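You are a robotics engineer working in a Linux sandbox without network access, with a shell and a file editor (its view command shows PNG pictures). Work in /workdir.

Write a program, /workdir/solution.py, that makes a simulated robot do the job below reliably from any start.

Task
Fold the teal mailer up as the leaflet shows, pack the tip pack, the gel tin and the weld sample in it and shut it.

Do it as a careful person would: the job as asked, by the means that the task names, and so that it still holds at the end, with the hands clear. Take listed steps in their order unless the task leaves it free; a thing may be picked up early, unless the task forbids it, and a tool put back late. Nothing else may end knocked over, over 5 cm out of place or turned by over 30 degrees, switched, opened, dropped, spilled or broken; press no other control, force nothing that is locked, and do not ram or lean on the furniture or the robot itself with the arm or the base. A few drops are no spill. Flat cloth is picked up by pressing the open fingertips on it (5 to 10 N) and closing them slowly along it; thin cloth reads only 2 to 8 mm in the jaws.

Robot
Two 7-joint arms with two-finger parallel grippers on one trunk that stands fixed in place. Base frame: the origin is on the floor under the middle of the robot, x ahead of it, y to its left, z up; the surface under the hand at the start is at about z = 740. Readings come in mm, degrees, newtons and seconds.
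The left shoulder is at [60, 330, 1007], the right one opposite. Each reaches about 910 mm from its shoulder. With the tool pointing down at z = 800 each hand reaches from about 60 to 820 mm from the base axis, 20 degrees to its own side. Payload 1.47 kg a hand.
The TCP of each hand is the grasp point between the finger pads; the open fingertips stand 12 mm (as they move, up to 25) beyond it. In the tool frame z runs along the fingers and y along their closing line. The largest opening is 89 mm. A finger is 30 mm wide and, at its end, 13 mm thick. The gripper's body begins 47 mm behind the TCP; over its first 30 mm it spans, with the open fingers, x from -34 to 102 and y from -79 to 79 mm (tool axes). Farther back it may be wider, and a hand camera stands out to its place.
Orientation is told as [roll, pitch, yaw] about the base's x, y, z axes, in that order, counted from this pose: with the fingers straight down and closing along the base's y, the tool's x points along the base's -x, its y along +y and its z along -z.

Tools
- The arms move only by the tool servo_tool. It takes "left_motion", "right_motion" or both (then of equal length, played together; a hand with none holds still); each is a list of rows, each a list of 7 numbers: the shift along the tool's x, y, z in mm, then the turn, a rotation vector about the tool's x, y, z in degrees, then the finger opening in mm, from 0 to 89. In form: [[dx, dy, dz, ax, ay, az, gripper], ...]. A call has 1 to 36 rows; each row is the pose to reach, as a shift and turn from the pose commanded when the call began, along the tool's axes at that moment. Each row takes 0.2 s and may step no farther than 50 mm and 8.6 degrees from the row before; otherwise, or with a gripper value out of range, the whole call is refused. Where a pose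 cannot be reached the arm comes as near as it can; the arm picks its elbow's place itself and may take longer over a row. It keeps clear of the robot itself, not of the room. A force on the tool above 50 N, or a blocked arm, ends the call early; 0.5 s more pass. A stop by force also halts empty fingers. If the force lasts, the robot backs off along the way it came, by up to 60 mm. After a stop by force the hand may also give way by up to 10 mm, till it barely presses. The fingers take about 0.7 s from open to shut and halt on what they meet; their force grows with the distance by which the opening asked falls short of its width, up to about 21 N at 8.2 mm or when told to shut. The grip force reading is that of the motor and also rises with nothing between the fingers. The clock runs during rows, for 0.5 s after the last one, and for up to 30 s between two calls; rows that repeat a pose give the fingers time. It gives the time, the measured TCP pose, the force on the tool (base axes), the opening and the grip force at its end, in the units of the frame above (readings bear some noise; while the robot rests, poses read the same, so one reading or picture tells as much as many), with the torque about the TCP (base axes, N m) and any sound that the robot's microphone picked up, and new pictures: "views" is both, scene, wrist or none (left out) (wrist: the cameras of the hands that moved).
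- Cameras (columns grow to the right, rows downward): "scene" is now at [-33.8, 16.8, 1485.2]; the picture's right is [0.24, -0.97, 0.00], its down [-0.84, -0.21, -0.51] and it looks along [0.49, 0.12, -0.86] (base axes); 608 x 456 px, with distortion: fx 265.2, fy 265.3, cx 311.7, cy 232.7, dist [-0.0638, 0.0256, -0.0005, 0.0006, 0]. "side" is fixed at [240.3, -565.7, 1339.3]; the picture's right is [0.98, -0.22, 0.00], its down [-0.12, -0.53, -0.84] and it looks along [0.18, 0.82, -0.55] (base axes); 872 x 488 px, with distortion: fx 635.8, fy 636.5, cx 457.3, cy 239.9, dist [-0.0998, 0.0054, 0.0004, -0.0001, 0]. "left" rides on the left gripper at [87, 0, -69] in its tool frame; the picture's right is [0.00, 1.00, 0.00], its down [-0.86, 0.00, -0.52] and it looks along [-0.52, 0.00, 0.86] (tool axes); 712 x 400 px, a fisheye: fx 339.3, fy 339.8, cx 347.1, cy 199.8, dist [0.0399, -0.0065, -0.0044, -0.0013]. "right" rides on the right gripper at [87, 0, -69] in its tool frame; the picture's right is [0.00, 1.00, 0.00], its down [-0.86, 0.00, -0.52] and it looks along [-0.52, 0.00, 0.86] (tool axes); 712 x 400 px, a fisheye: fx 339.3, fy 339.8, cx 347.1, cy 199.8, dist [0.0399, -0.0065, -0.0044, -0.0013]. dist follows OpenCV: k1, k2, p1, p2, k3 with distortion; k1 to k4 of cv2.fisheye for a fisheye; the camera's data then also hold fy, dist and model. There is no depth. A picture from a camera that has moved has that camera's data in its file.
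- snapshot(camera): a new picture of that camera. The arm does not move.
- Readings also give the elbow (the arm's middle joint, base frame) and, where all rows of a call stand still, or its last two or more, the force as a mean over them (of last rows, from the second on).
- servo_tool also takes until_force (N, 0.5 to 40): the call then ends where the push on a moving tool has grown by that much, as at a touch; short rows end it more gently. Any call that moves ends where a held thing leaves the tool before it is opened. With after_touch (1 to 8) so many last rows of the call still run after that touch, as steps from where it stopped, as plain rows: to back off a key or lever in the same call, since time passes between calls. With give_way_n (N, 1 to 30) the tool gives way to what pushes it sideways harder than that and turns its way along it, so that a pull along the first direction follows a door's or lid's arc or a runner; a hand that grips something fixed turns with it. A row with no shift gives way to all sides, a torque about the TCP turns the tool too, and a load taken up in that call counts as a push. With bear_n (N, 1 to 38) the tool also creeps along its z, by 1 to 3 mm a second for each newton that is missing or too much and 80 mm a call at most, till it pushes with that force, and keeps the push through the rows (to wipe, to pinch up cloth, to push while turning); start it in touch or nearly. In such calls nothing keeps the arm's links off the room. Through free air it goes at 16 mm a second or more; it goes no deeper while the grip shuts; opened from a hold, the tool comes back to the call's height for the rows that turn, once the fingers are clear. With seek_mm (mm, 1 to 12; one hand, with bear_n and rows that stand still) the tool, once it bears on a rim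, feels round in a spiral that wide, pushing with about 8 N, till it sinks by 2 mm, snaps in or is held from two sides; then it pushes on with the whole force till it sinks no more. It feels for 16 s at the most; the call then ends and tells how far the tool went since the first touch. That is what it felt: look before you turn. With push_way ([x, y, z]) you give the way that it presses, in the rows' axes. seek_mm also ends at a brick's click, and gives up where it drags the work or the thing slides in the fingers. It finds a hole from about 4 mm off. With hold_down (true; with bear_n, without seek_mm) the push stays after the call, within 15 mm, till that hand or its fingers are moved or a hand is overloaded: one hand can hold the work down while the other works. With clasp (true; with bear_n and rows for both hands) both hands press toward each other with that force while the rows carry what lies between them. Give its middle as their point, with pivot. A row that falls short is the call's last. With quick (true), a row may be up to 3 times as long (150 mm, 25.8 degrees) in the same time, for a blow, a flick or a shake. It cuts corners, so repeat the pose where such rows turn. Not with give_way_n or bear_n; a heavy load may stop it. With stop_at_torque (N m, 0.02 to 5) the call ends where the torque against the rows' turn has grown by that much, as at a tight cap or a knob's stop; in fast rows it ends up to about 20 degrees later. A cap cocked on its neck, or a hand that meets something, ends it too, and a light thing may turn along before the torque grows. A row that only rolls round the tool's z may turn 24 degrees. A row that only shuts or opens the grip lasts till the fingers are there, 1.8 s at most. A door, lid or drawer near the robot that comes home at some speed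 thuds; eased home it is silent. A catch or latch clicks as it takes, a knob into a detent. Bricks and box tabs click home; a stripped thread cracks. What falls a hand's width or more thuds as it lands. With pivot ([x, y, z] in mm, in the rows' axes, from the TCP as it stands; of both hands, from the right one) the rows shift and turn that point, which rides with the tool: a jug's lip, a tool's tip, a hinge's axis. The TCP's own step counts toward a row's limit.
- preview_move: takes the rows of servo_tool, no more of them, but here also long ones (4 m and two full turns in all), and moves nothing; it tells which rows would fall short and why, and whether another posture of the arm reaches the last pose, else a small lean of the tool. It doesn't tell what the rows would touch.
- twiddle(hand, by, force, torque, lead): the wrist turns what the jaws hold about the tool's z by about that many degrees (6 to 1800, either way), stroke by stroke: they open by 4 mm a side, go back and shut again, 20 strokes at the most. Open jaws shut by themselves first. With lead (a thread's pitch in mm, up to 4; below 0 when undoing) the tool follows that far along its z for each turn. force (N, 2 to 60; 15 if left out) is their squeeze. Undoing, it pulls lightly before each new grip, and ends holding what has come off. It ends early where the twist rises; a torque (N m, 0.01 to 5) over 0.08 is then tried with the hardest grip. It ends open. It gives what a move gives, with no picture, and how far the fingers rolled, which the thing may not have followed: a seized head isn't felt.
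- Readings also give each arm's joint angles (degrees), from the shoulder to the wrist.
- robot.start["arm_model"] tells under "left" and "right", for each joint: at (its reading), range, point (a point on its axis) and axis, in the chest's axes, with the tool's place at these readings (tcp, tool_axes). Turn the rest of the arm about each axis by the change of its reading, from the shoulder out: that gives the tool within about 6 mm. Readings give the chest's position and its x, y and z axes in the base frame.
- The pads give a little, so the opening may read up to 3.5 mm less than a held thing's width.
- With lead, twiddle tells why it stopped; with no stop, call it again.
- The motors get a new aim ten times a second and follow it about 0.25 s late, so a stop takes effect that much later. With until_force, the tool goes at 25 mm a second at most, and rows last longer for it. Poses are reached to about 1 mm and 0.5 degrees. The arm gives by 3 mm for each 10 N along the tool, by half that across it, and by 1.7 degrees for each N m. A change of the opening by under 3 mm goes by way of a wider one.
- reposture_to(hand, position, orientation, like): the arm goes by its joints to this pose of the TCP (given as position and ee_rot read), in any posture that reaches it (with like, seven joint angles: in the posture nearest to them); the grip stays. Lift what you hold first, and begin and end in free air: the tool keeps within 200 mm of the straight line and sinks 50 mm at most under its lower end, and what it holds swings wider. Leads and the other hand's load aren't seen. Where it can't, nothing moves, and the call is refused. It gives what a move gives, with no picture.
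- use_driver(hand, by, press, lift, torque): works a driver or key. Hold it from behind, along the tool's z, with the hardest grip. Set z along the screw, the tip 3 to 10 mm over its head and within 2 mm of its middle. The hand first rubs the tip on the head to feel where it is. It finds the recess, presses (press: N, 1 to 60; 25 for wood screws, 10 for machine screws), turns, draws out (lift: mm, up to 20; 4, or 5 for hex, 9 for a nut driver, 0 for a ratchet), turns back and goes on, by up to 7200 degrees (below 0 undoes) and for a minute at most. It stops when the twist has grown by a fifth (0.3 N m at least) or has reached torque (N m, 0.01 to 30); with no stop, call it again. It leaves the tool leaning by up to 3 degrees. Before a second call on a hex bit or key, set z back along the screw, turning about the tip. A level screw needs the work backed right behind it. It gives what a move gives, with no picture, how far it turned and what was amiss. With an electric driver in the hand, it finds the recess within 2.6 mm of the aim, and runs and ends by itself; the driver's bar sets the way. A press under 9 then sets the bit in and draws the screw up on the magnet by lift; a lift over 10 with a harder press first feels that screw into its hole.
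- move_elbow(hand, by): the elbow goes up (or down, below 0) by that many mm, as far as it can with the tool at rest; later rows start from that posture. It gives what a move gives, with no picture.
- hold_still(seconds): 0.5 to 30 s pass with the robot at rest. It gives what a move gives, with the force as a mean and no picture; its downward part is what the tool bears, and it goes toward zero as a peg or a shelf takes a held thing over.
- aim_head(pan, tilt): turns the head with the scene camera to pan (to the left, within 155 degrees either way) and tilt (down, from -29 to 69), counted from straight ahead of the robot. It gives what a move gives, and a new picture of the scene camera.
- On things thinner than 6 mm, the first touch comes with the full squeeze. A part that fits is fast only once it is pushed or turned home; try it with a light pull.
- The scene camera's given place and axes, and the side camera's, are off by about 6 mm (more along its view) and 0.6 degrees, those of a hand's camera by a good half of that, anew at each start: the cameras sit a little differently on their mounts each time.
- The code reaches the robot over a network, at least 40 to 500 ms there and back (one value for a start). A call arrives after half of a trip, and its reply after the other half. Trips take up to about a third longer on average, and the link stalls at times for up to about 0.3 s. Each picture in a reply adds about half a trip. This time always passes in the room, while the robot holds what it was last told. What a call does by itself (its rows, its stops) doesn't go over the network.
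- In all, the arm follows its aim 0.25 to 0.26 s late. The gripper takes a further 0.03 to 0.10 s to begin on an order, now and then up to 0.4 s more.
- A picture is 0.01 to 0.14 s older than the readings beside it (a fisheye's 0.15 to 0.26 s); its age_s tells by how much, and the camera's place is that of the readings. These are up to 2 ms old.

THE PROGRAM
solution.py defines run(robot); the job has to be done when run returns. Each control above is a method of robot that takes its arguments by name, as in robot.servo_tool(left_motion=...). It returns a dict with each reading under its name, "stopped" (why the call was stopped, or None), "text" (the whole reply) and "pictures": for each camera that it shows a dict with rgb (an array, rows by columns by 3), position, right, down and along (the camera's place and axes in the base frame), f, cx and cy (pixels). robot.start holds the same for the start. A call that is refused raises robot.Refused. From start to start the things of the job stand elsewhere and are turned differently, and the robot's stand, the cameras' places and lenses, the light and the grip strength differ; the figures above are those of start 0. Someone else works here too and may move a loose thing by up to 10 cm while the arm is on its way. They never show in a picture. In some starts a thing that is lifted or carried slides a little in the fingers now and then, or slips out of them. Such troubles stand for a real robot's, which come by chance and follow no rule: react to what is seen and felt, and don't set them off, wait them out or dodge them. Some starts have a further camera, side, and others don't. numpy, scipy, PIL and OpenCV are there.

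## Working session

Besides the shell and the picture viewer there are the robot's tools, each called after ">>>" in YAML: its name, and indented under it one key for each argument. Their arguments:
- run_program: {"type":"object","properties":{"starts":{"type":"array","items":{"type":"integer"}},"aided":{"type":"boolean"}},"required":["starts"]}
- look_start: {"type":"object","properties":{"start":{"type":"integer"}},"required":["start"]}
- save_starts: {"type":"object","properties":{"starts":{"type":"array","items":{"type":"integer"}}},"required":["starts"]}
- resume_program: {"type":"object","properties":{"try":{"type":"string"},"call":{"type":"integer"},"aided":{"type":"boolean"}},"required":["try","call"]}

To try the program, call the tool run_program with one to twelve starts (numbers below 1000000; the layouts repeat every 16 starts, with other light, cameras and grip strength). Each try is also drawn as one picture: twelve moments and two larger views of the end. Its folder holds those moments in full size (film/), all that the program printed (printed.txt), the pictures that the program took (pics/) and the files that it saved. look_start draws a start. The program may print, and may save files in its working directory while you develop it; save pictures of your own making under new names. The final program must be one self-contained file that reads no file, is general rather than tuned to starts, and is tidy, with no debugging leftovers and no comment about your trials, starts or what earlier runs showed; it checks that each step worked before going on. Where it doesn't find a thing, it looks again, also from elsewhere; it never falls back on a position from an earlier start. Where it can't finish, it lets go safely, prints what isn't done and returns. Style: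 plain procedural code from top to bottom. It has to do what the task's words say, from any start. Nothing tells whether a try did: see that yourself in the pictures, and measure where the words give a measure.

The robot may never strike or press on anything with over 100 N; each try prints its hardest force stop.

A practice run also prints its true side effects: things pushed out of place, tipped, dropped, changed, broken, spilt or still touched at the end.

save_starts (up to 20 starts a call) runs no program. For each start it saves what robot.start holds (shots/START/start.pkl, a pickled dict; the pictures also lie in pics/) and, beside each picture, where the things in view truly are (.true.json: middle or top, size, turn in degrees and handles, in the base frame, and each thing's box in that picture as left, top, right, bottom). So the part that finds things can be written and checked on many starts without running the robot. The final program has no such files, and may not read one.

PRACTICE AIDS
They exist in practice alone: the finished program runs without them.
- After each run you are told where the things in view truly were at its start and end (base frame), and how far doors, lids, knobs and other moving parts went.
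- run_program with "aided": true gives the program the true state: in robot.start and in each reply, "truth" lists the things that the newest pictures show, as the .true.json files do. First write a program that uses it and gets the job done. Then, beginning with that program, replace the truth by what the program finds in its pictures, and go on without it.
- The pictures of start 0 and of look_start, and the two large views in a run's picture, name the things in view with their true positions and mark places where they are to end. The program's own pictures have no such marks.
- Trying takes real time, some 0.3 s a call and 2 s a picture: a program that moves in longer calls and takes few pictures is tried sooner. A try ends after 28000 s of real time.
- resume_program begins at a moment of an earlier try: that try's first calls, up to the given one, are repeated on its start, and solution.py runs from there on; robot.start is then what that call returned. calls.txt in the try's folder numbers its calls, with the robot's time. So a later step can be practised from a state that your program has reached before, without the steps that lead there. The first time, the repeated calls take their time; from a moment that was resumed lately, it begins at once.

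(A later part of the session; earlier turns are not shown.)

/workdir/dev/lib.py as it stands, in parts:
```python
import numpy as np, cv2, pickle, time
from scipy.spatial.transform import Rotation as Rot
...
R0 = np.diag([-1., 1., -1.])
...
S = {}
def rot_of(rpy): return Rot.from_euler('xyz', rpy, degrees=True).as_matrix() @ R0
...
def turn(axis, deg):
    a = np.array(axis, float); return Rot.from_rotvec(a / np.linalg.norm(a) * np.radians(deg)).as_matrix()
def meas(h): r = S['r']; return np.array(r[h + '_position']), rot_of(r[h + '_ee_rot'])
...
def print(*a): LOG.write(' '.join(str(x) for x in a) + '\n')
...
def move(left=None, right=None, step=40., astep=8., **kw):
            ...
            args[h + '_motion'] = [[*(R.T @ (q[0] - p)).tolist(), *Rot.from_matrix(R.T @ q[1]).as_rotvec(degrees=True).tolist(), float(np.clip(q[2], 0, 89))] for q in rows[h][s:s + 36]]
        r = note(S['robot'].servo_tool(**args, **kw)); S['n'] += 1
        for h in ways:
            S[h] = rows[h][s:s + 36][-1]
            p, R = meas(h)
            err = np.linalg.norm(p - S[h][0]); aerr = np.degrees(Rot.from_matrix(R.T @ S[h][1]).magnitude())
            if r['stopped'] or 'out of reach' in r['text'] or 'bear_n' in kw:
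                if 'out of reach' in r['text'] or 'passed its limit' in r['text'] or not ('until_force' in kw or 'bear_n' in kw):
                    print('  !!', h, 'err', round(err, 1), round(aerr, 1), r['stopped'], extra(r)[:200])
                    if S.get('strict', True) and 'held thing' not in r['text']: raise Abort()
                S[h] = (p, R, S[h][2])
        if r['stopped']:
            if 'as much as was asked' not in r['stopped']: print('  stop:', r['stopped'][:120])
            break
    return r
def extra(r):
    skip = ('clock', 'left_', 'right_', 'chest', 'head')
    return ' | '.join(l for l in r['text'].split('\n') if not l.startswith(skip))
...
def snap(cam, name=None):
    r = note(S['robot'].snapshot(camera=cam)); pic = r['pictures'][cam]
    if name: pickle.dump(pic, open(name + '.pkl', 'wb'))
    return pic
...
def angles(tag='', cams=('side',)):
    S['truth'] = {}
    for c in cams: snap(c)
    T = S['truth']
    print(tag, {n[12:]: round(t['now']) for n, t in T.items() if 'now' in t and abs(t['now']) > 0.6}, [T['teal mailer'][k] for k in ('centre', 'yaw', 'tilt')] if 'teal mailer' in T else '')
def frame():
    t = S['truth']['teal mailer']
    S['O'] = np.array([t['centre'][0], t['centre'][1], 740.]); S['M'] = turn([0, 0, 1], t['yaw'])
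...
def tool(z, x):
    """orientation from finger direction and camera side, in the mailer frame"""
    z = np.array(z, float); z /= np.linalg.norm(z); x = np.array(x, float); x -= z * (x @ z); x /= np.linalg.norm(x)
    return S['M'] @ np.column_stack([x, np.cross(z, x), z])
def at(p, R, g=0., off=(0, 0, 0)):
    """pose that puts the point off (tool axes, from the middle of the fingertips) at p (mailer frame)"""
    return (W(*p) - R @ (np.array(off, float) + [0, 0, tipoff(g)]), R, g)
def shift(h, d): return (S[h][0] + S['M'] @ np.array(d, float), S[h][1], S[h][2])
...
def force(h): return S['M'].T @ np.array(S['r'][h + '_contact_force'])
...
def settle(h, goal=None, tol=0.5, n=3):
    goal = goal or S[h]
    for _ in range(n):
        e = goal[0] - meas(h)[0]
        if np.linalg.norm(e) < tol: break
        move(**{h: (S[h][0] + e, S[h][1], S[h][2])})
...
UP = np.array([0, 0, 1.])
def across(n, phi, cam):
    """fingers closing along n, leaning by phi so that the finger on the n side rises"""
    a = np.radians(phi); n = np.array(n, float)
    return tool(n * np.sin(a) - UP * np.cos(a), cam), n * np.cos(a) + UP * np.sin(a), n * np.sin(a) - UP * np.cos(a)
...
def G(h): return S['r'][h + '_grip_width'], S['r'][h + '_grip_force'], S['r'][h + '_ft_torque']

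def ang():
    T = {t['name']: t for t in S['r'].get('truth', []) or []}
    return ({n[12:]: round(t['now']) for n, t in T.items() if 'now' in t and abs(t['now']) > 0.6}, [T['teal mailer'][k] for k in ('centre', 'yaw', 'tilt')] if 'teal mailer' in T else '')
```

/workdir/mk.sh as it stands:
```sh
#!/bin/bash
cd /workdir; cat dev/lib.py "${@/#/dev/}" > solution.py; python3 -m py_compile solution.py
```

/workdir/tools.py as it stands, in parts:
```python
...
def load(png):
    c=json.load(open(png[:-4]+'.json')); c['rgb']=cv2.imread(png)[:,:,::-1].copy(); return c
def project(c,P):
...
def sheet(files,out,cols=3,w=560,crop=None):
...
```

```bash
cd /workdir; ./lg
```

```text
== /workdir/runs/017_start0
down right tip [ 33.9 -73.5   1.9] F [ 6.8 -3.2 15.3] q [ 57  39   7  99  -9  41 -26]  
(89.2, 0.7, [-0.13, 0.31, 0.06])
lat [-0.4 -1.1 -1.3]
sq right tip [ 31.6 -72.7   0.3] F [ 3.4 -7.1 18.7] q [ 58  38   6  99  -8  42 -26]  
(72.3, 9.9, [-0.29, 0.25, -0.08]) ({}, [[403.0, 235.0, 741.0], -86.0, 0])
roll 1 right tip [ 31.  -70.6   0.7] F [ 1.5 -4.  13.5] q [ 56  39   7  98  -6  43 -28]  
(73.2, 11.1, [-0.08, -0.54, -0.05]) 79.9 ({'front wall': 1}, [[405.0, 235.0, 741.0], -86.0, 0])
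roll 4 right tip [ 31.4 -65.6   1.8] F [-2.8  2.7 10.3] q [ 54  41   9  95  -4  46 -31]  
(69.8, 3.9, [0.05, -0.36, 0.09]) 79.8 ({'right outer wall': 1}, [[406.0, 235.0, 741.0], -86.0, 0])
roll 7 right tip [ 32.3 -65.4   3.7] F [-1.4  4.6  7.7] q [ 52  42  10  93  -2  49 -33]  
(69.5, 3.1, [0.06, -0.27, 0.07]) 79.5 ({}, [[405.0, 235.0, 741.0], -86.0, 0])
roll 10 right tip [ 33.4 -66.1   5. ] F [-1.3  1.6  6. ] q [ 50  43  11  90   0  52 -35]  
(69.5, 2.4, [0.03, -0.23, 0.07]) 79.1 ({}, [[404.0, 234.0, 741.0], -86.0, 0])
roll 14 right tip [ 34.2 -65.3   5.9] F [-0.9  2.5  5.2] q [ 48  45  13  86   2  58 -38]  
(68.6, 2.0, [0.04, -0.16, 0.04]) 78.3 ({}, [[402.0, 233.0, 741.0], -86.0, 0])
roll 18 right tip [ 35.1 -66.5   8.2] F [-0.4  1.3  3.9] q [ 46  48  14  82   4  62 -39]  
(68.3, 0.5, [0.03, -0.15, 0.01]) 77.3 ({}, [[401.0, 232.0, 741.0], -86.0, 0])
roll 22 right tip [ 35.2 -65.7  10.8] F [-0.2  0.5  3. ] q [ 45  50  15  77   6  67 -41]  
(65.5, 0.7, [0.01, -0.13, 0.05]) 76.1 ({}, [[400.0, 232.0, 741.0], -86.0, 0])
roll 26 right tip [ 35.5 -64.3  12.6] F [-0.6  0.1  1.8] q [ 44  54  16  72   7  73 -42]  
(63.9, 0.4, [0.02, -0.08, 0.03]) 74.7 ({}, [[400.0, 232.0, 741.0], -86.0, 0])
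roll 30 right tip [ 35.8 -62.1  14.7] F [0.4 0.2 2.4] q [ 42  57  17  66   8  78 -43]  
(62.2, 0.1, [-0.03, -0.06, 0.01]) 73.1 ({}, [[401.0, 232.0, 741.0], -86.0, 0])
roll {} [[401.0, 232.0, 741.0], -86.0, 0]
free {} [[406.0, 232.0, 742.0], -85.0, 0]
down right tip [178.9 -26.9   1.7] F [ 7.1 -6.1 22.8] q [  24   29   24  120  -20   33 -123]  
(89.0, 1.2, [-0.45, 0.23, -0.04])
lat [-0.9 -1.8 -1.1]
sq right tip [177.1 -25.4  -0.3] F [ 9.2 -4.3 24.7] q [  24   28   25  120  -19   34 -123]  
(74.1, 18.2, [-0.25, 0.3, -0.04]) ({}, [[407.0, 232.0, 742.0], -85.0, 0])
roll right tip [170.8 -25.2  19.8] F [ 5.4  0.4 15.3] q [  44   42   17   90  -28   75 -112]  
(64.0, 8.1, [0.21, 0.04, -0.02]) ({'right inner wall': 23, 'right wall top': 13}, [[407.0, 236.0, 742.0], -85.0, 0])
roll {'right inner wall': 23, 'right wall top': 13} [[407.0, 236.0, 742.0], -85.0, 0]
free {'right inner wall': 6} [[408.0, 246.0, 742.0], -86.0, 0]
```

```bash
cd /workdir; cat > kin.py <<'E'
import numpy as np, pickle
from scipy.spatial.transform import Rotation as Rot
np.set_printoptions(precision=1, suppress=True, linewidth=200)
st=pickle.load(open('/workdir/shots/0/start.pkl','rb'))
def rodr(a,t):
    K=np.array([[0,-a[2],a[1]],[a[2],0,-a[0]],[-a[1],a[0],0]]); return np.eye(3)+np.sin(t)*K+(1-np.cos(t))*K@K
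def fk(h,q,st=st):
    m=st['arm_model'][h]; R=np.eye(3); t=np.array(st['chest position'],float); pts=[];axs=[]
    for i in range(7):
        a=np.array(m['axis'][i]); a=a/np.linalg.norm(a); c=np.array(m['point'][i])
        pts.append(R@c+t); axs.append(R@a)
        Q=rodr(a,np.radians(q[i]-m['at'][i])); t=t+R@(c-Q@c); R=R@Q
    return R@m['tcp']+t, R@np.array(m['tool_axes']).T, np.array(pts), np.array(axs)
if __name__=='__main__':
    for q in ([42,57,17,66,8,78,-43],[44,42,17,90,-28,75,-112],[0]*7):
        p,R,pts,ax=fk('right',q); print(p,R[:,2],np.degrees(np.arccos(-R[2,2]))); 
    print(pts,ax,R)
E
python3 kin.py; sed -n 8,16p runs/017_start0/calls.txt | cut -c1-300; python3 -c "
import tools,glob
tools.sheet(sorted(glob.glob('runs/017_start0/pics/0[1-9]*.png'))[:4],'tmp/a.png',2,712)"
```

```text
[357.7 190.6 772.5] [-0.5 -0.  -0.9] 29.449854399259962
[393.6  72.  778. ] [ 0.  -0.5 -0.9] 27.36611250738286
[ -41.1 -330.  1889.2] [0. 0. 1.] 179.99716354794162
[[  59.9 -330.  1006.9]
 [  59.9 -330.  1006.9]
 [  59.9 -330.  1299.9]
 [ 112.4 -330.  1299.9]
 [  34.9 -330.  1642.4]
 [  34.9 -330.  1642.4]
 [ -41.1 -330.  1739.4]] [[ 0.  0.  1.]
 [ 0.  1.  0.]
 [ 0.  0.  1.]
 [ 0.  1.  0.]
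 [ 0. -0.  1.]
 [ 0.  1.  0.]
 [ 0.  0.  1.]] [[-1. -0.  0.]
 [ 0. -1.  0.]
 [ 0.  0.  1.]]
8 15.3 s servo_tool
9 16.3 s servo_tool
10 17.3 s servo_tool
11 18.5 s servo_tool
12 19.5 s servo_tool
13 21.0 s servo_tool
14 22.1 s servo_tool
15 23.1 s servo_tool
16 24.7 s servo_tool
```

View /workdir/tmp/a.png

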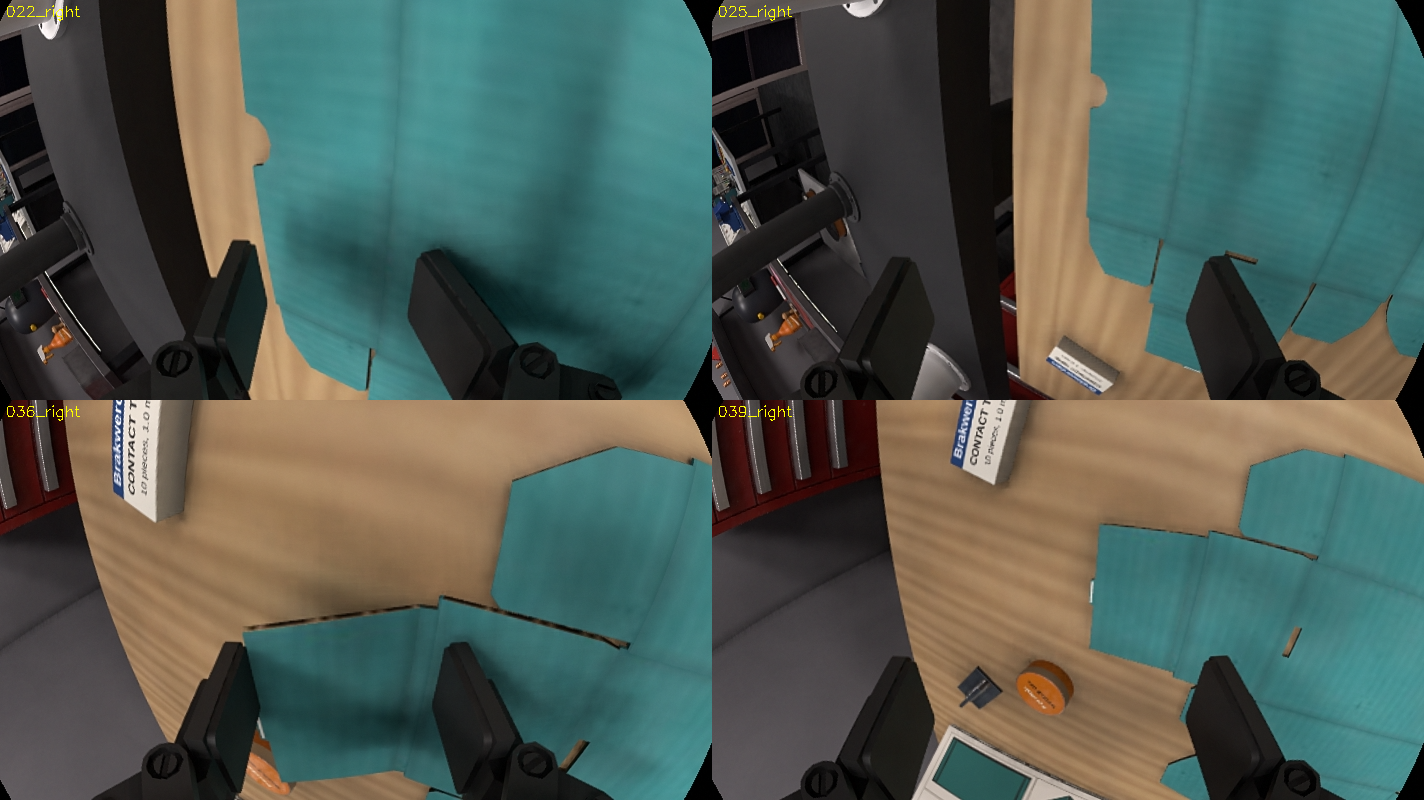

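```bash
cd /workdir; python3 - <<'E'
import tools,cv2,numpy as np,kin
from tools import *
ims=[]
for n,q,g in (('022',[42,57,17,66,8,78,-43],62.2),('036',[44,42,17,90,-28,75,-112],64),('025',None,89)):
    c=load(f'runs/017_start0/pics/{n}_right.png'); im=c['rgb'][:,:,::-1].copy(); k=2; im=cv2.resize(im,None,fx=k,fy=k,interpolation=cv2.INTER_CUBIC)
    im=(255*(im/255.)**.6).astype(np.uint8)
    C=np.array([c['right'],c['down'],c['along']]).T; Ct=np.array([[0,1,0],[-.857,0,-.515],[-.515,0,.857]]).T
    R=C@Ct.T; p=np.array(c['position'])-R@[87,0,-69]; print(p,R[:,2])
    t=np.sqrt(55**2-(g/2-8.1)**2)-29.7
    for s in (-1,1):
        pts=[(15,s*g/2,t-35),(15,s*g/2,t),(15,s*(g/2+9),t),(15,s*g/2,t),(-15,s*g/2,t),(-15,s*g/2,t-35)]
        cv2.polylines(im,[(project(c,np.array(pts)@R.T+p)*k).astype(np.int32)],False,(0,0,255),1)
    if n=='022':
        a=np.radians(-86); M=np.array([[np.cos(a),-np.sin(a),0],[np.sin(a),np.cos(a),0],[0,0,1]])
        for v in (-109.5,-51.5,51.5):
            pts=np.array([(u,v,0) for u in range(-90,91,10)])@M.T+[401,232,742.7]
            cv2.polylines(im,[(project(c,pts)*k).astype(np.int32)],False,(0,255,255),1)
    ims.append(im[380:,250:1150])
cv2.imwrite('tmp/a.png',np.vstack(ims))
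E
```

```text
[353.6 193.3 774.6] [-0.5 -0.  -0.9]
[395.1  69.5 779.4] [ 0.  -0.5 -0.9]
[352.3 193.3 874.3] [-0.5 -0.  -0.9]
```

View /workdir/tmp/a.png

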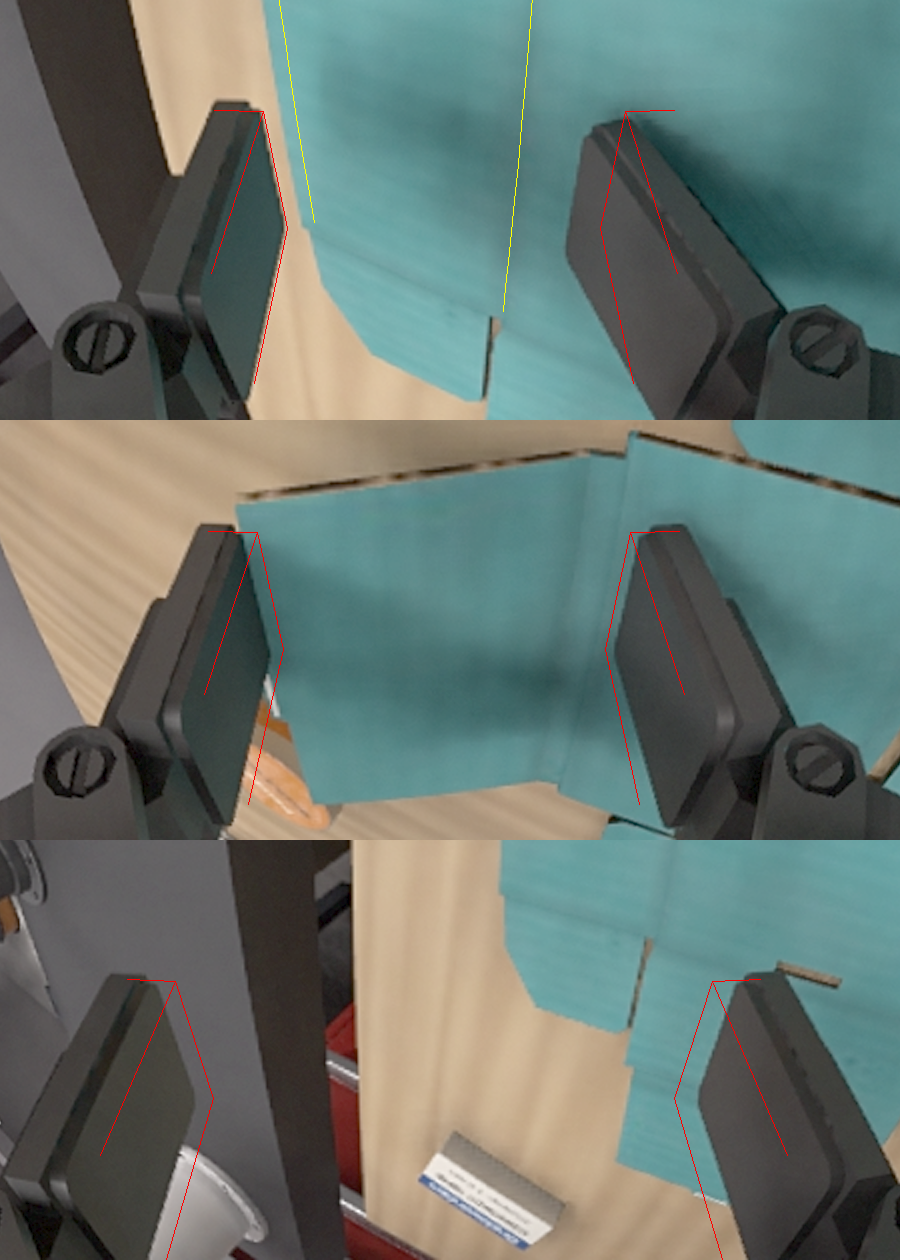

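```bash
cd /workdir; python3 - <<'E'
import tools,cv2,numpy as np,kin
from tools import *
ims=[]
for f,g in (('shots/0/pics/000_right.png',88.8),('shots/1/pics/000_left.png',88.8),('runs/017_start0/pics/039_right.png',89),('runs/016_start0/pics/025_right.png',0)):
    c=load(f); im=c['rgb'][:,:,::-1].copy(); k=2; im=cv2.resize(im,None,fx=k,fy=k,interpolation=cv2.INTER_CUBIC)
    im=(255*(im/255.)**.6).astype(np.uint8)
    C=np.array([c['right'],c['down'],c['along']]).T; Ct=np.array([[0,1,0],[-.857,0,-.515],[-.515,0,.857]]).T
    R=C@Ct.T; p=np.array(c['position'])-R@[87,0,-69]; print(p,R[:,2],c['f'],c['cx'],c['cy'])
    t=np.sqrt(55**2-(g/2-8.1)**2)-29.7
    for s in (-1,1):
        pts=[(15,s*g/2,t-35),(15,s*g/2,t),(15,s*(g/2+9),t),(15,s*g/2,t),(-15,s*g/2,t),(-15,s*g/2,t-35)]
        cv2.polylines(im,[(project(c,np.array(pts)@R.T+p)*k).astype(np.int32)],False,(0,0,255),1)
    ims.append(im[400:,200:1200])
cv2.imwrite('tmp/a.png',cv2.resize(np.vstack([np.hstack(ims[:2]),np.hstack(ims[2:])]),None,fx=.7,fy=.7,interpolation=cv2.INTER_AREA))
E
```

```text
[460.5 -49.3 975.2] [ 0. -0. -1.] 339.3 347.1 199.8
[ 445.9  122.4 1027.9] [ 0.  0. -1.] 339.3 347.1 199.8
[391.5  69.1 870.8] [ 0.  -0.5 -0.9] 339.3 347.1 199.8
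[355.8 192.7 770.8] [-0. -0. -1.] 339.3 347.1 199.8
```

View /workdir/tmp/a.png

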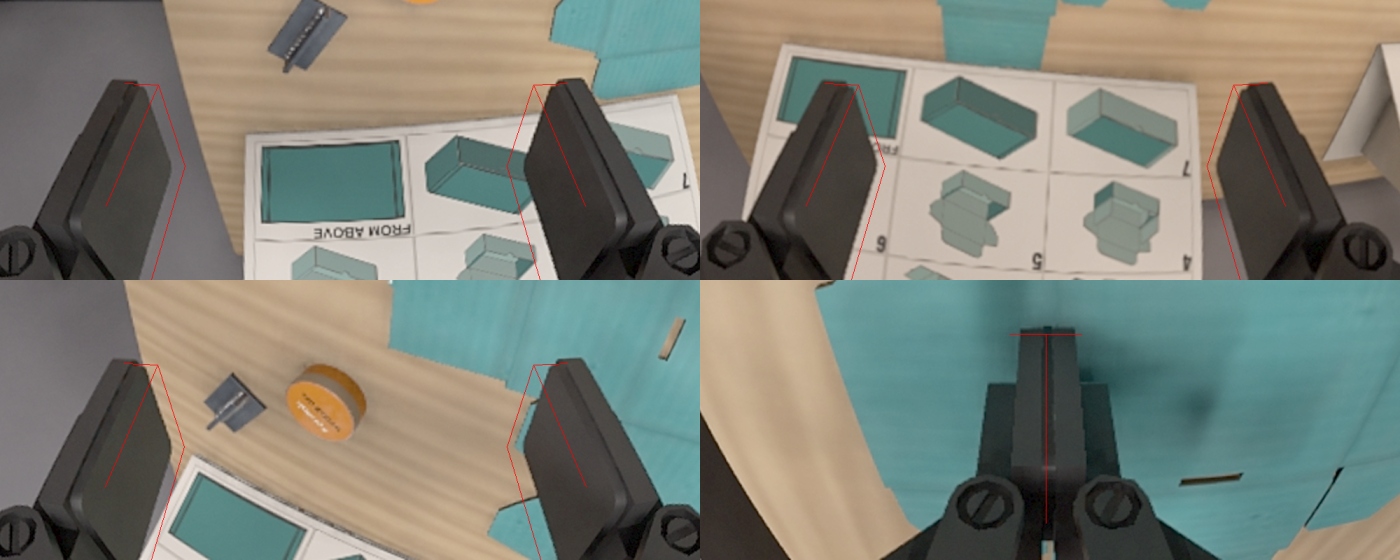

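```bash
cd /workdir; cat >> dev/lib.py <<'E'

SHOULDER = {'left': np.array([60., 330.]), 'right': np.array([60., -330.])}
def wrap(a): return (a + 180) % 360 - 180
def swing(z):
    k = np.cross(-UP, z); s = np.linalg.norm(k)
    return np.eye(3) if s < 1e-9 else Rot.from_rotvec(k / s * np.arctan2(s, -z[2])).as_matrix()
def heading(h, p, R):
    """azimuth of the camera side, unwrapped so that it never points at the arm's own shoulder"""
    x = swing(R[:, 2]).T @ R[:, 0]; w = (p - 247 * R[:, 2])[:2] - SHOULDER[h]
    az = np.degrees(np.arctan2(w[1], w[0])); return az + wrap(np.degrees(np.arctan2(x[1], x[0])) - az)
def path(h, a, b):
    ya, yb = heading(h, *a[:2]), heading(h, *b[:2]); out = []
    n = int(abs(yb - ya) // 45) + 1
    for t in np.arange(1, n + 1) / n:
        z = a[1][:, 2] * (1 - t) + b[1][:, 2] * t; z /= np.linalg.norm(z)
        out.append((a[0] * (1 - t) + b[0] * t, swing(z) @ turn(UP, ya + (yb - ya) * t + 180) @ R0, a[2] * (1 - t) + b[2] * t))
    return out
def travel(h, goal, over=None, **kw):
    """up to the height over, across, and down to the goal"""
    a = S[h]
    if over is None: return move(**{h: path(h, a, goal)}, **kw)
    hi = lambda q: (np.array([q[0][0], q[0][1], max(q[0][2], 740 + over)]), q[1], q[2])
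    return move(**{h: [hi(a)] + path(h, hi(a), hi(goal)) + [goal]}, **kw)
def lift(h, d): return move(**{h: (S[h][0] + UP * d, None, None)})
def log(tag, h): st(tag, h); print('    ', G(h), ang())
def PP(h0, n, phi, cam, b, g, sink):
    R, y, z = across(n, phi, cam); n = np.array(n, float)
    piv = np.array(h0, float) - n * b + UP * 3.2
    return at(piv + z * 0.8 + y * (9 + g / 2) - UP * sink, R, g)
def pinch(h, h0, n, cam, L, top=40, sink=11, b=31):
    Q = lambda phi, g, s, sq=0: (PP(h0, n, phi, cam, b, g, s)[0] + off, across(n, phi, cam)[0], g - sq)
    off = np.zeros(3)
    travel(h, Q(-2, 89, -60)); move(**{h: Q(-2, 89, -5)}); settle(h)
    off = S[h][0] - PP(h0, n, -2, cam, b, 89, -5)[0]
    move(**{h: Q(-2, 89, sink)}, step=2); log('down', h)
    e = PP(h0, n, -2, cam, b, 89, 0)[0] - meas(h)[0]; print('lat', e); e[2] = 0; off = off + e
    g0 = L + b - 9
    move(**{h: [Q(-2, g, sink) for g in (86, 83)] + [Q(-2, g0, sink, s) for s in (0, 3, 6, 9, 12, 12)]}); log('sq', h)
    def gap(phi):
        a = np.radians(phi); return b * np.cos(a) + np.sqrt(L * L - (b * np.sin(a) + 2.) ** 2) - 9
    move(**{h: [Q(phi, gap(phi), sink, 12) for phi in np.arange(1, top + 1, 3.)]}); log('roll', h)
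    snap(h)
    p, R, g = meas(h) + (S[h][2],)
    move(**{h: [(p + UP * 3, R, g + 12), (p + UP * 12, R, 89), (p + UP * 12, R, 89), (p + UP * 80, R, 89)]})
    angles('free', (h,)); frame()
E
cat > dev/e12.py <<'E'
def main(robot):
    frame(); h = 'left'; n = (0, -1, 0); cam = (1, 0, 0)
    move(right=([400, -200, 1000], rot_of([0, 0, 0]), 0))
    pinch(h, (-30, -51.5, 0), n, cam, 58)
    R = across(n, 0, cam)[0]
    travel(h, at((-30, -66, 70), R, 89)); move(left=at((-30, -66, 5), R, 89), step=10); settle(h); log('straddle', h)
    move(left=[at((-30, -51.5 - 14.5 * (g / 89) ** 2, 5), R, g) for g in np.arange(85, 4, -6.)] + [at((-30, -51.5, 5), R, 0)] * 3); log('closed', h); angles('closed', (h, 'side'))
E
./mk.sh e12.py
```

```text
(no output)
```

>>> run_program:
  starts: [0]
  aided: true

```text
start 0: the program ran to its end; ended at 53 s after 19 calls; force stops 0; side effects: none; picture: runs/018_start0/film.png
truly, at the start (base frame, mm): teal mailer middle [403.0, 233.0, 741.0], turned -86.0 degrees; tip pack middle [325.0, -50.0, 748.0], turned 165.0 degrees; teal mailer inside top [407.0, 234.0, 743.0], turned -86.0 degrees; gel tin middle [529.0, 3.0, 749.0], turned -124.0 degrees; weld sample middle [588.0, -79.0, 749.0], turned 147.0 degrees; teal mailer right inner wall middle [416.0, 48.0, 741.0], turned to -0.0 degrees (shut 90.0, open 0.0); teal mailer right wall top middle [414.0, 79.0, 741.0], turned to -0.0 degrees (shut 90.0, open 0.0); teal mailer right outer wall middle [412.0, 111.0, 741.0], turned to -0.0 degrees (shut 90.0, open 0.0); teal mailer right back ear middle [490.0, 127.0, 741.0], turned to 0.0 degrees (shut 90.0, open 0.0); teal mailer back wall middle [483.0, 239.0, 741.0], turned to -0.0 degrees (shut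 90.0, open 0.0); teal mailer left back ear middle [474.0, 351.0, 741.0], turned to 0.0 degrees (shut 90.0, open 0.0); teal mailer left outer wall middle [394.0, 356.0, 741.0], turned to -0.0 degrees (shut 90.0, open 0.0); teal mailer right front ear middle [332.0, 116.0, 741.0], turned to -0.0 degrees (shut 90.0, open 0.0); teal mailer lid middle [562.0, 245.0, 741.0], turned to -0.0 degrees (shut 90.0, open 0.0); teal mailer left wall top middle [392.0, 388.0, 741.0], turned to -0.0 degrees (shut 90.0, open 0.0); teal mailer front wall middle [323.0, 228.0, 741.0], turned to 0.0 degrees (shut 90.0, open 0.0)
truly, at the end (base frame, mm): teal mailer middle [399.0, 233.0, 741.0], turned -86.0 degrees; tip pack middle [325.0, -50.0, 748.0], turned 165.0 degrees; teal mailer inside top [403.0, 233.0, 743.0], turned -86.0 degrees; gel tin middle [529.0, 3.0, 749.0], turned -124.0 degrees; weld sample middle [588.0, -79.0, 749.0], turned 147.0 degrees; teal mailer front wall middle [319.0, 227.0, 742.0], turned to 0.0 degrees (shut 90.0, open 0.0); teal mailer left front ear middle [311.0, 339.0, 742.0], turned to 0.0 degrees (shut 90.0, open 0.0); teal mailer left outer wall middle [389.0, 355.0, 742.0], turned to 0.1 degrees (shut 90.0, open 0.0); teal mailer left wall top middle [387.0, 387.0, 742.0], turned to -0.0 degrees (shut 90.0, open 0.0); teal mailer back wall middle [479.0, 239.0, 742.0], turned to 0.0 degrees (shut 90.0, open 0.0); teal mailer right front ear middle [328.0, 115.0, 742.0], turned to 0.0 degrees (shut 90.0, open 0.0); teal mailer left back ear middle [469.0, 351.0, 742.0], turned to 0.1 degrees (shut 90.0, open 0.0); teal mailer right outer wall middle [408.0, 111.0, 742.0], turned to 0.1 degrees (shut 90.0, open 0.0); teal mailer left inner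 wall middle [385.0, 419.0, 742.0], turned to -0.0 degrees (shut 90.0, open 0.0); teal mailer right wall top middle [410.0, 78.0, 742.0], turned to -0.0 degrees (shut 90.0, open 0.0); teal mailer right back ear middle [486.0, 127.0, 742.0], turned to 0.2 degrees (shut 90.0, open 0.0)
truly, parts that move: teal mailer right inner wall turns from 90 (shut) to 0 (open) degrees: -0 at the start, -0 to -0 on the way, -0 at the end; teal mailer right wall top turns from 90 (shut) to 0 (open) degrees: -0 at the start, -0 to -0 on the way, -0 at the end; teal mailer right outer wall turns from 90 (shut) to 0 (open) degrees: -0 at the start, -0 to 0.1 on the way, 0.1 at the end; teal mailer right back ear turns from 90 (shut) to 0 (open) degrees: 0 at the start, 0 to 0.2 on the way, 0.2 at the end; teal mailer back wall turns from 90 (shut) to 0 (open) degrees: -0 at the start, -0 to -0 on the way, 0 at the end; teal mailer left back ear turns from 90 (shut) to 0 (open) degrees: 0 at the start, 0 to 0.1 on the way, 0.1 at the end; teal mailer left outer wall turns from 90 (shut) to 0 (open) degrees: -0 at the start, -0 to 0.1 on the way, 0.1 at the end; teal mailer right front ear turns from 90 (shut) to 0 (open) degrees: -0 at the start, -0 to -0 on the way, 0 at the end
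```

```bash
cd /workdir; ./lg
```

```text
== /workdir/runs/018_start0
down left tip [-29.8 -73.3   1.6] F [-6.6 -9.6 37.6] q [ 35  -6 -22 169 -10  16 -64]  
     (89.5, 0.9, [0.06, 0.76, -0.05]) ({}, [[403.0, 233.0, 741.0], -86.0, 0])
lat [-0.8  0.1 -1. ]
sq left tip [-29.4 -70.   -4.2] F [-2.5 -8.8 29.7] q [ 35  -6 -22 168  -9  16 -65]  
     (85.5, 18.3, [-0.02, 0.77, 0.02]) ({}, [[403.0, 233.0, 741.0], -86.0, 0])
roll left tip [-29.8 -56.5  18. ] F [ 1.2 -0.2  2.1] q [ 32  23 -25 126  16  74 -91]  
     (57.1, 0.2, [0.02, 0.0, -0.01]) ({}, [[395.0, 233.0, 741.0], -86.0, 0])
free {} [[399.0, 233.0, 742.0], -86.0, 0]
straddle left tip [-29.8 -66.2   5.3] F [-0.1  0.4 -1. ] q [ 35  -6 -22 167  -8  19 -66]  
     (88.9, 0.1, [0.02, -0.05, -0.02]) ({}, [[399.0, 233.0, 742.0], -86.0, 0])
closed left tip [-30.2 -51.1   5. ] F [-0.3 -0.2 -0.9] q [ 35  -7 -23 164  -8  22 -67]  
     (0.4, 16.6, [-0.01, 0.01, 0.0]) ({}, [[399.0, 233.0, 741.0], -86.0, 0])
closed {} [[399.0, 233.0, 741.0], -86.0, 0]
```

```bash
cd /workdir; cat >> dev/lib.py <<'E'

def bear(h, f, tol=2., n=5):
    """lower or raise the hand till it presses down with f"""
    k = 3.5
    for _ in range(n):
        f0 = force(h)[2]
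        if abs(f - f0) < tol: break
        d = np.clip((f - f0) / k, -5, 4); lift(h, -d)
        if f0 > 2 and force(h)[2] > 2 and abs(d) > .8: k = np.clip((force(h)[2] - f0) / d, 1.2, 6)
    return k
def pinch(h, h0, n, cam, L, top=40, N=20, b=31, feed=6, sq=10):
    off = np.zeros(3)
    Q = lambda phi, g, s, sq=0: (PP(h0, n, phi, cam, b, g, s)[0] + off, across(n, phi, cam)[0], g - sq)
    g0 = L + b - 9; b += 4
    travel(h, Q(-2, 89, -60)); move(**{h: Q(-2, 89, -5)}); settle(h)
    off = S[h][0] - PP(h0, n, -2, cam, b, 89, -5)[0]
    move(**{h: Q(-2, 89, 2)}, step=2); log('down', h); b -= 4
    move(**{h: Q(-2, g0, 2)}); log('meet', h)
    k = bear(h, N); log('press %.1f' % k, h)
    off = off + S[h][0] - Q(-2, g0, 0)[0]
    move(**{h: [Q(-2, g0, 0, sq)] * 3}); log('sq', h)
    def gap(phi):
        a = np.radians(phi); return b * np.cos(a) + np.sqrt(L * L - (b * np.sin(a) + 2.) ** 2) - 9
    move(**{h: [Q(phi, gap(phi), 0, sq + feed * phi / top) for phi in np.arange(1, top + 1, 3.)]}); log('roll', h)
    snap(h)
    p, R, g = meas(h) + (S[h][2],)
    move(**{h: [(p + UP * 3, R, g + 12), (p + UP * 12, R, 89), (p + UP * 12, R, 89), (p + UP * 80, R, 89)]})
    angles('free', (h,)); frame()
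E
cat > dev/e13.py <<'E'
def main(robot):
    frame(); h = 'left'; n = (0, -1, 0); cam = (1, 0, 0)
    move(right=([400, -200, 1000], rot_of([0, 0, 0]), 0))
    # pad friction on the left inner wall's edge
    R = tool([.25, 0, -1], (0, -1, 0))
    travel('left', at((-240, 20, 60), across((-1, 0, 0), -5, (0, 1, 0))[0], 50))
    R = tool([-.35, 0, -1], (0, -1, 0)); R = tool([-.35, 0, -1], (1, 0, 0))
    travel('right', at((-30, 20, 40), R, 60)); move(right=at((-30, 20, 3), R, 60), step=10); bear('right', 28); log('hold', 'right')
    R = S['left'][1]
    move(left=at((-198, 28, 6), R, 50)); settle('left'); move(left=at((-198, 28, 2), R, 50), step=2); bear('left', 2, 1); log('table', 'left')
    for i in range(10):
        move(left=shift('left', (1.5, 0, 0))); st('in', 'left')
        if force('left')[0] < -10: break
    for i in range(3):
        move(left=shift('left', (0, 2, 0))); st('along', 'left')
    move(left=shift('left', (-8, 0, 0))); move(left=shift('left', (0, 0, 100))); lift('right', 100)
    travel('right', ([400, -200, 1000], rot_of([0, 0, 0]), 0)); snap('left'); frame()
    pinch(h, (-30, -51.5, 0), n, cam, 58)
E
./mk.sh e13.py
```

```text
(no output)
```

>>> run_program:
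  starts: [0]
  aided: true

```text
start 0: the program crashed; ended at 50 s after 32 calls; force stops 0; side effects: none; picture: runs/019_start0/film.png
truly, at the start (base frame, mm): teal mailer middle [403.0, 233.0, 741.0], turned -86.0 degrees; tip pack middle [325.0, -50.0, 748.0], turned 165.0 degrees; teal mailer inside top [407.0, 234.0, 743.0], turned -86.0 degrees; gel tin middle [529.0, 3.0, 749.0], turned -124.0 degrees; weld sample middle [588.0, -79.0, 749.0], turned 147.0 degrees; teal mailer right inner wall middle [416.0, 48.0, 741.0], turned to -0.0 degrees (shut 90.0, open 0.0); teal mailer right wall top middle [414.0, 79.0, 741.0], turned to -0.0 degrees (shut 90.0, open 0.0); teal mailer right outer wall middle [412.0, 111.0, 741.0], turned to -0.0 degrees (shut 90.0, open 0.0); teal mailer right back ear middle [490.0, 127.0, 741.0], turned to 0.0 degrees (shut 90.0, open 0.0); teal mailer back wall middle [483.0, 239.0, 741.0], turned to -0.0 degrees (shut 90.0, open 0.0); teal mailer left back ear middle [474.0, 351.0, 741.0], turned to 0.0 degrees (shut 90.0, open 0.0); teal mailer left outer wall middle [394.0, 356.0, 741.0], turned to -0.0 degrees (shut 90.0, open 0.0); teal mailer right front ear middle [332.0, 116.0, 741.0], turned to -0.0 degrees (shut 90.0, open 0.0); teal mailer lid middle [562.0, 245.0, 741.0], turned to -0.0 degrees (shut 90.0, open 0.0); teal mailer left wall top middle [392.0, 388.0, 741.0], turned to -0.0 degrees (shut 90.0, open 0.0); teal mailer front wall middle [323.0, 228.0, 741.0], turned to 0.0 degrees (shut 90.0, open 0.0)
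truly, at the end (base frame, mm): teal mailer middle [405.0, 234.0, 742.0], turned -86.0 degrees; tip pack middle [325.0, -50.0, 748.0], turned 165.0 degrees; teal mailer inside top [409.0, 234.0, 743.0], turned -86.0 degrees; gel tin middle [529.0, 3.0, 749.0], turned -124.0 degrees; weld sample middle [588.0, -79.0, 749.0], turned 147.0 degrees; teal mailer back wall middle [485.0, 239.0, 741.0], turned to 0.0 degrees (shut 90.0, open 0.0); teal mailer left outer wall middle [397.0, 356.0, 742.0], turned to 0.7 degrees (shut 90.0, open 0.0); teal mailer front wall middle [324.0, 229.0, 742.0], turned to 0.3 degrees (shut 90.0, open 0.0); teal mailer left back ear middle [476.0, 351.0, 742.0], turned to 0.1 degrees (shut 90.0, open 0.0); teal mailer left inner wall middle [393.0, 420.0, 743.0], turned to 0.3 degrees (shut 90.0, open 0.0); teal mailer left wall top middle [395.0, 389.0, 742.0], turned to 0.3 degrees (shut 90.0, open 0.0); teal mailer left front ear middle [319.0, 341.0, 742.0], turned to 0.1 degrees (shut 90.0, open 0.0); teal mailer lid middle [564.0, 244.0, 742.0], turned to 0.0 degrees (shut 90.0, open 0.0); teal mailer right outer wall middle [412.0, 112.0, 742.0], turned to 0.1 degrees (shut 90.0, open 0.0); teal mailer right back ear middle [491.0, 127.0, 742.0], turned to 0.1 degrees (shut 90.0, open 0.0); teal mailer left lid wing middle [557.0, 347.0, 742.0], turned to 0.0 degrees (shut 90.0, open 0.0)
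truly, parts that move: teal mailer right inner wall turns from 90 (shut) to 0 (open) degrees: -0 at the start, -0 to -0 on the way, -0 at the end; teal mailer right wall top turns from 90 (shut) to 0 (open) degrees: -0 at the start, -0 to -0 on the way, -0 at the end; teal mailer right outer wall turns from 90 (shut) to 0 (open) degrees: -0 at the start, -0 to 0.2 on the way, 0.1 at the end; teal mailer right back ear turns from 90 (shut) to 0 (open) degrees: 0 at the start, 0 to 0.1 on the way, 0.1 at the end; teal mailer back wall turns from 90 (shut) to 0 (open) degrees: -0 at the start, -0 to -0 on the way, 0 at the end; teal mailer left back ear turns from 90 (shut) to 0 (open) degrees: 0 at the start, 0 to 0.1 on the way, 0.1 at the end; teal mailer left outer wall turns from 90 (shut) to 0 (open) degrees: -0 at the start, -0 to 0.9 on the way, 0.7 at the end; teal mailer right front ear turns from 90 (shut) to 0 (open) degrees: -0 at the start, -0 to -0 on the way, -0 at the end
Traceback (most recent call last):
  File "solution.py", line 17, in run
    try: main(robot)
         ~~~~^^^^^^^
  File "solution.py", line 234, in main
    travel('right', ([400, -200, 1000], rot_of([0, 0, 0]), 0)); snap('left'); frame()
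    ~~~~~~^^^^^^^^^^^^^^^^^^^^^^^^^^^^^^^^^^^^^^^^^^^^^^^^^^^^
  File "solution.py", line 165, in travel
    if over is None: return move(**{h: path(h, a, goal)}, **kw)
                                       ~~~~^^^^^^^^^^^^
  File "solution.py", line 160, in path
    out.append((a[0] * (1 - t) + b[0] * t, swing(z) @ turn(UP, ya + (yb - ya) * t + 180) @ R0, a[2] * (1 - t) + b[2] * t))
                                 ~~~~~^~~
TypeError: can't multiply sequence by non-int of type 'numpy.float64'
```

```bash
cd /workdir; ./lg
```

```text
== /workdir/runs/019_start0
hold right tip [-33.4  22.7   6. ] F [ 8.1 -5.9 26.8] q [ 55  49   2  84  20  33 126]  
     (65.3, 11.2, [-0.42, 0.57, 0.04]) ({}, [[404.0, 235.0, 741.0], -86.0, 0])
table left tip [-198.3   28.1    2.8] F [ 0.4 -0.7  1.4] q [ 17   9 -33 148  20  28 -30]  
     (49.9, 0.1, [0.02, 0.0, -0.02]) ({}, [[404.0, 235.0, 741.0], -86.0, 0])
in left tip [-197.9   28.2    2.7] F [-1.1 -0.6  0.8] q [ 17   9 -33 148  20  28 -30]  
in left tip [-195.5   28.6    3.1] F [-1.  -0.7  2.4] q [ 17   8 -33 148  20  28 -30]  
in left tip [-195.3   28.7    2.9] F [-2.4 -0.9  5.3] q [ 18   9 -33 148  20  28 -30]  
in left tip [-192.6   28.3    2.9] F [-1.6  0.   1.9] q [ 18   8 -33 148  20  27 -30]  
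in left tip [-192.4   28.3    2.8] F [-2.1 -1.1  5.1] q [ 18   8 -33 148  20  27 -29]  
in left tip [-190.9   27.8    2.6] F [-2.1  1.   2.3] q [ 18   8 -33 148  20  27 -29]  
in left tip [-190.2   28.2    2.8] F [-5.2 -0.7  2.7] q [ 18   8 -33 148  20  27 -28]  
in left tip [-189.8   28.3    2.7] F [-7.3  0.9  1.9] q [ 18   8 -33 148  20  27 -28]  
in left tip [-189.5   28.     2.4] F [-9.7  0.3  1.9] q [ 18   8 -33 148  20  27 -28]  
in left tip [-189.2   28.1    2.1] F [-11.7   0.2   1.7] q [ 18   8 -33 148  19  27 -28]  
along left tip [-189.    28.4    2. ] F [-12.9  -2.4   3.9] q [ 19   8 -33 148  19  26 -27]  
along left tip [-189.    28.7    2. ] F [-12.8  -6.9   6.8] q [ 19   8 -33 148  19  27 -27]  
along left tip [-188.6   31.     2.4] F [-11.5  -3.6   3.3] q [ 18   9 -33 148  20  27 -28]  
  !! right err 42.4 1.0 stopped in row 3 (right hand): the held thing left the tool; the commanded pose is now the measured one right joints allow a turn about the tool's z of: [60.0, -340.0] | stopped in row 3 (right hand): the held thing left the tool; the c
  stop: stopped in row 3 (right hand): the held thing left the tool; the commanded pose is now the measured one
```

```bash
cd /workdir; python3 - <<'E'
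s=open('dev/lib.py').read()
s=s.replace("""    a = S[h]
    if over is None""","""    a = S[h]; goal = (np.array(goal[0], float), goal[1], goal[2])
    if over is None""")
s=s.replace("""        if r['stopped']:
            if 'as much""","""        if r['stopped'] and 'held thing' in r['stopped'] and not S.get('watch'):
            k = s + int(re.search(r'row (\\d+)', r['stopped']).group(1)) - 1
            return move(**{h: rows[h][min(k, total - 1):] for h in ways}, step=45, astep=8.4, **kw)
        if r['stopped']:
            if 'as much""")
s=s.replace("import numpy as np, cv2, pickle, time","import numpy as np, cv2, pickle, time, re")
s=s.replace("""print('  !!', h, 'err', round(err, 1), round(aerr, 1), r['stopped'], extra(r)[:200])""","""print('  !!', h, 'err', round(err, 1), round(aerr, 1), r['stopped'][:60] if r['stopped'] else extra(r)[:300])""")
s=s.replace("""    move(**{h: [Q(phi, gap(phi), 0, sq + feed * phi / top) for phi in np.arange(1, top + 1, 3.)]}); log('roll', h)""","""    S['watch'] = True
    move(**{h: [Q(phi, gap(phi), 0, sq + feed * phi / top) for phi in np.arange(1, top + 1, 3.)]}); log('roll', h)
    S['watch'] = False""")
open('dev/lib.py','w').write(s)
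E
cat > dev/e13.py <<'E'
def main(robot):
    frame(); h = 'left'; n = (0, -1, 0); cam = (1, 0, 0)
    move(right=([400, -200, 1000], rot_of([0, 0, 0]), 0))
    pinch(h, (-30, -51.5, 0), n, cam, 58, top=22)
    pinch(h, (0, 209, 0), (0, 1, 0), cam, 51, top=22) if S['O'][0] < 370 else 0
E
./mk.sh e13.py
```

```text
(no output)
```

>>> run_program:
  starts: [0]
  aided: true

```text
start 0: the program ran to its end; ended at 23 s after 16 calls; force stops 0; side effects: none; picture: runs/020_start0/film.png
truly, at the start (base frame, mm): teal mailer middle [403.0, 233.0, 741.0], turned -86.0 degrees; tip pack middle [325.0, -50.0, 748.0], turned 165.0 degrees; teal mailer inside top [407.0, 234.0, 743.0], turned -86.0 degrees; gel tin middle [529.0, 3.0, 749.0], turned -124.0 degrees; weld sample middle [588.0, -79.0, 749.0], turned 147.0 degrees; teal mailer right inner wall middle [416.0, 48.0, 741.0], turned to -0.0 degrees (shut 90.0, open 0.0); teal mailer right wall top middle [414.0, 79.0, 741.0], turned to -0.0 degrees (shut 90.0, open 0.0); teal mailer right outer wall middle [412.0, 111.0, 741.0], turned to -0.0 degrees (shut 90.0, open 0.0); teal mailer right back ear middle [490.0, 127.0, 741.0], turned to 0.0 degrees (shut 90.0, open 0.0); teal mailer back wall middle [483.0, 239.0, 741.0], turned to -0.0 degrees (shut 90.0, open 0.0); teal mailer left back ear middle [474.0, 351.0, 741.0], turned to 0.0 degrees (shut 90.0, open 0.0); teal mailer left outer wall middle [394.0, 356.0, 741.0], turned to -0.0 degrees (shut 90.0, open 0.0); teal mailer right front ear middle [332.0, 116.0, 741.0], turned to -0.0 degrees (shut 90.0, open 0.0); teal mailer lid middle [562.0, 245.0, 741.0], turned to -0.0 degrees (shut 90.0, open 0.0); teal mailer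 left wall top middle [392.0, 388.0, 741.0], turned to -0.0 degrees (shut 90.0, open 0.0); teal mailer front wall middle [323.0, 228.0, 741.0], turned to 0.0 degrees (shut 90.0, open 0.0)
truly, at the end (base frame, mm): teal mailer middle [407.0, 234.0, 742.0], turned -86.0 degrees; tip pack middle [325.0, -50.0, 748.0], turned 165.0 degrees; teal mailer inside top [411.0, 234.0, 743.0], turned -86.0 degrees; gel tin middle [529.0, 3.0, 749.0], turned -124.0 degrees; weld sample middle [588.0, -79.0, 749.0], turned 147.0 degrees; teal mailer front wall middle [327.0, 228.0, 746.0], turned to 9.4 degrees (shut 90.0, open 0.0); teal mailer left front ear middle [321.0, 340.0, 746.0], turned to 0.4 degrees (shut 90.0, open 0.0); teal mailer left outer wall middle [399.0, 356.0, 742.0], turned to 0.4 degrees (shut 90.0, open 0.0); teal mailer right front ear middle [336.0, 116.0, 746.0], turned to 0.0 degrees (shut 90.0, open 0.0); teal mailer left wall top middle [397.0, 388.0, 742.0], turned to -0.0 degrees (shut 90.0, open 0.0); teal mailer back wall middle [488.0, 239.0, 742.0], turned to 0.0 degrees (shut 90.0, open 0.0); teal mailer right outer wall middle [416.0, 111.0, 742.0], turned to 0.3 degrees (shut 90.0, open 0.0); teal mailer left back ear middle [478.0, 351.0, 742.0], turned to 0.5 degrees (shut 90.0, open 0.0); teal mailer left inner wall middle [394.0, 420.0, 742.0], turned to -0.0 degrees (shut 90.0, open 0.0); teal mailer right wall top middle [418.0, 79.0, 742.0], turned to -0.1 degrees (shut 90.0, open 0.0); teal mailer right back ear middle [494.0, 127.0, 742.0], turned to 0.0 degrees (shut 90.0, open 0.0)
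truly, parts that move: teal mailer right inner wall turns from 90 (shut) to 0 (open) degrees: -0 at the start, -0 to -0 on the way, -0 at the end; teal mailer right wall top turns from 90 (shut) to 0 (open) degrees: -0 at the start, -0.1 to -0 on the way, -0.1 at the end; teal mailer right outer wall turns from 90 (shut) to 0 (open) degrees: -0 at the start, -0 to 0.8 on the way, 0.3 at the end; teal mailer right back ear turns from 90 (shut) to 0 (open) degrees: 0 at the start, 0 to 0 on the way, 0 at the end; teal mailer back wall turns from 90 (shut) to 0 (open) degrees: -0 at the start, -0 to 0.2 on the way, 0 at the end; teal mailer left back ear turns from 90 (shut) to 0 (open) degrees: 0 at the start, 0 to 0.5 on the way, 0.5 at the end; teal mailer left outer wall turns from 90 (shut) to 0 (open) degrees: -0 at the start, -0 to 0.4 on the way, 0.4 at the end; teal mailer right front ear turns from 90 (shut) to 0 (open) degrees: -0 at the start, -0 to -0 on the way, 0 at the end
```

```bash
cd /workdir; ./lg
```

```text
== /workdir/runs/020_start0
down left tip [-29.5 -69.7   2.1] F [-2.3 -1.8 10.3] q [ 35  -6 -22 168 -10  15 -64]  
     (89.0, 0.2, [-0.05, 0.25, -0.06]) ({}, [[403.0, 233.0, 741.0], -86.0, 0])
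meet left tip [-29.  -69.6   1.4] F [ 0.5 -2.3  8.7] q [ 34  -7 -22 168 -11  16 -63]  
     (81.9, 5.0, [-0.05, 0.32, -0.03]) ({}, [[402.0, 233.0, 741.0], -86.0, 0])
  !! left err 6.0 0.4 stopped in row 1 (left hand): the held thing left the tool; 
press 2.5 left tip [-29.  -68.7  -0.6] F [-5.1 -3.1 21.6] q [ 35  -6 -22 168 -10  16 -64]  
     (85.5, 10.4, [0.06, 0.53, -0.3]) ({}, [[403.0, 233.0, 741.0], -86.0, 0])
sq left tip [-29.1 -68.7  -1.4] F [-1.5 -9.  28.8] q [ 35  -6 -22 168 -10  16 -64]  
     (79.8, 20.7, [0.01, 0.39, -0.12]) ({}, [[403.0, 233.0, 741.0], -86.0, 0])
roll left tip [-28.1 -65.2  14.7] F [ -0.4 -10.3  25.1] q [ 36   5 -24 147  10  49 -83]  
     (70.9, 18.1, [-0.04, -0.47, 0.04]) ({'front wall': 30, 'right outer wall': 1}, [[407.0, 233.0, 741.0], -86.0, 0])
free {'front wall': 9} [[407.0, 234.0, 742.0], -86.0, 0]
```

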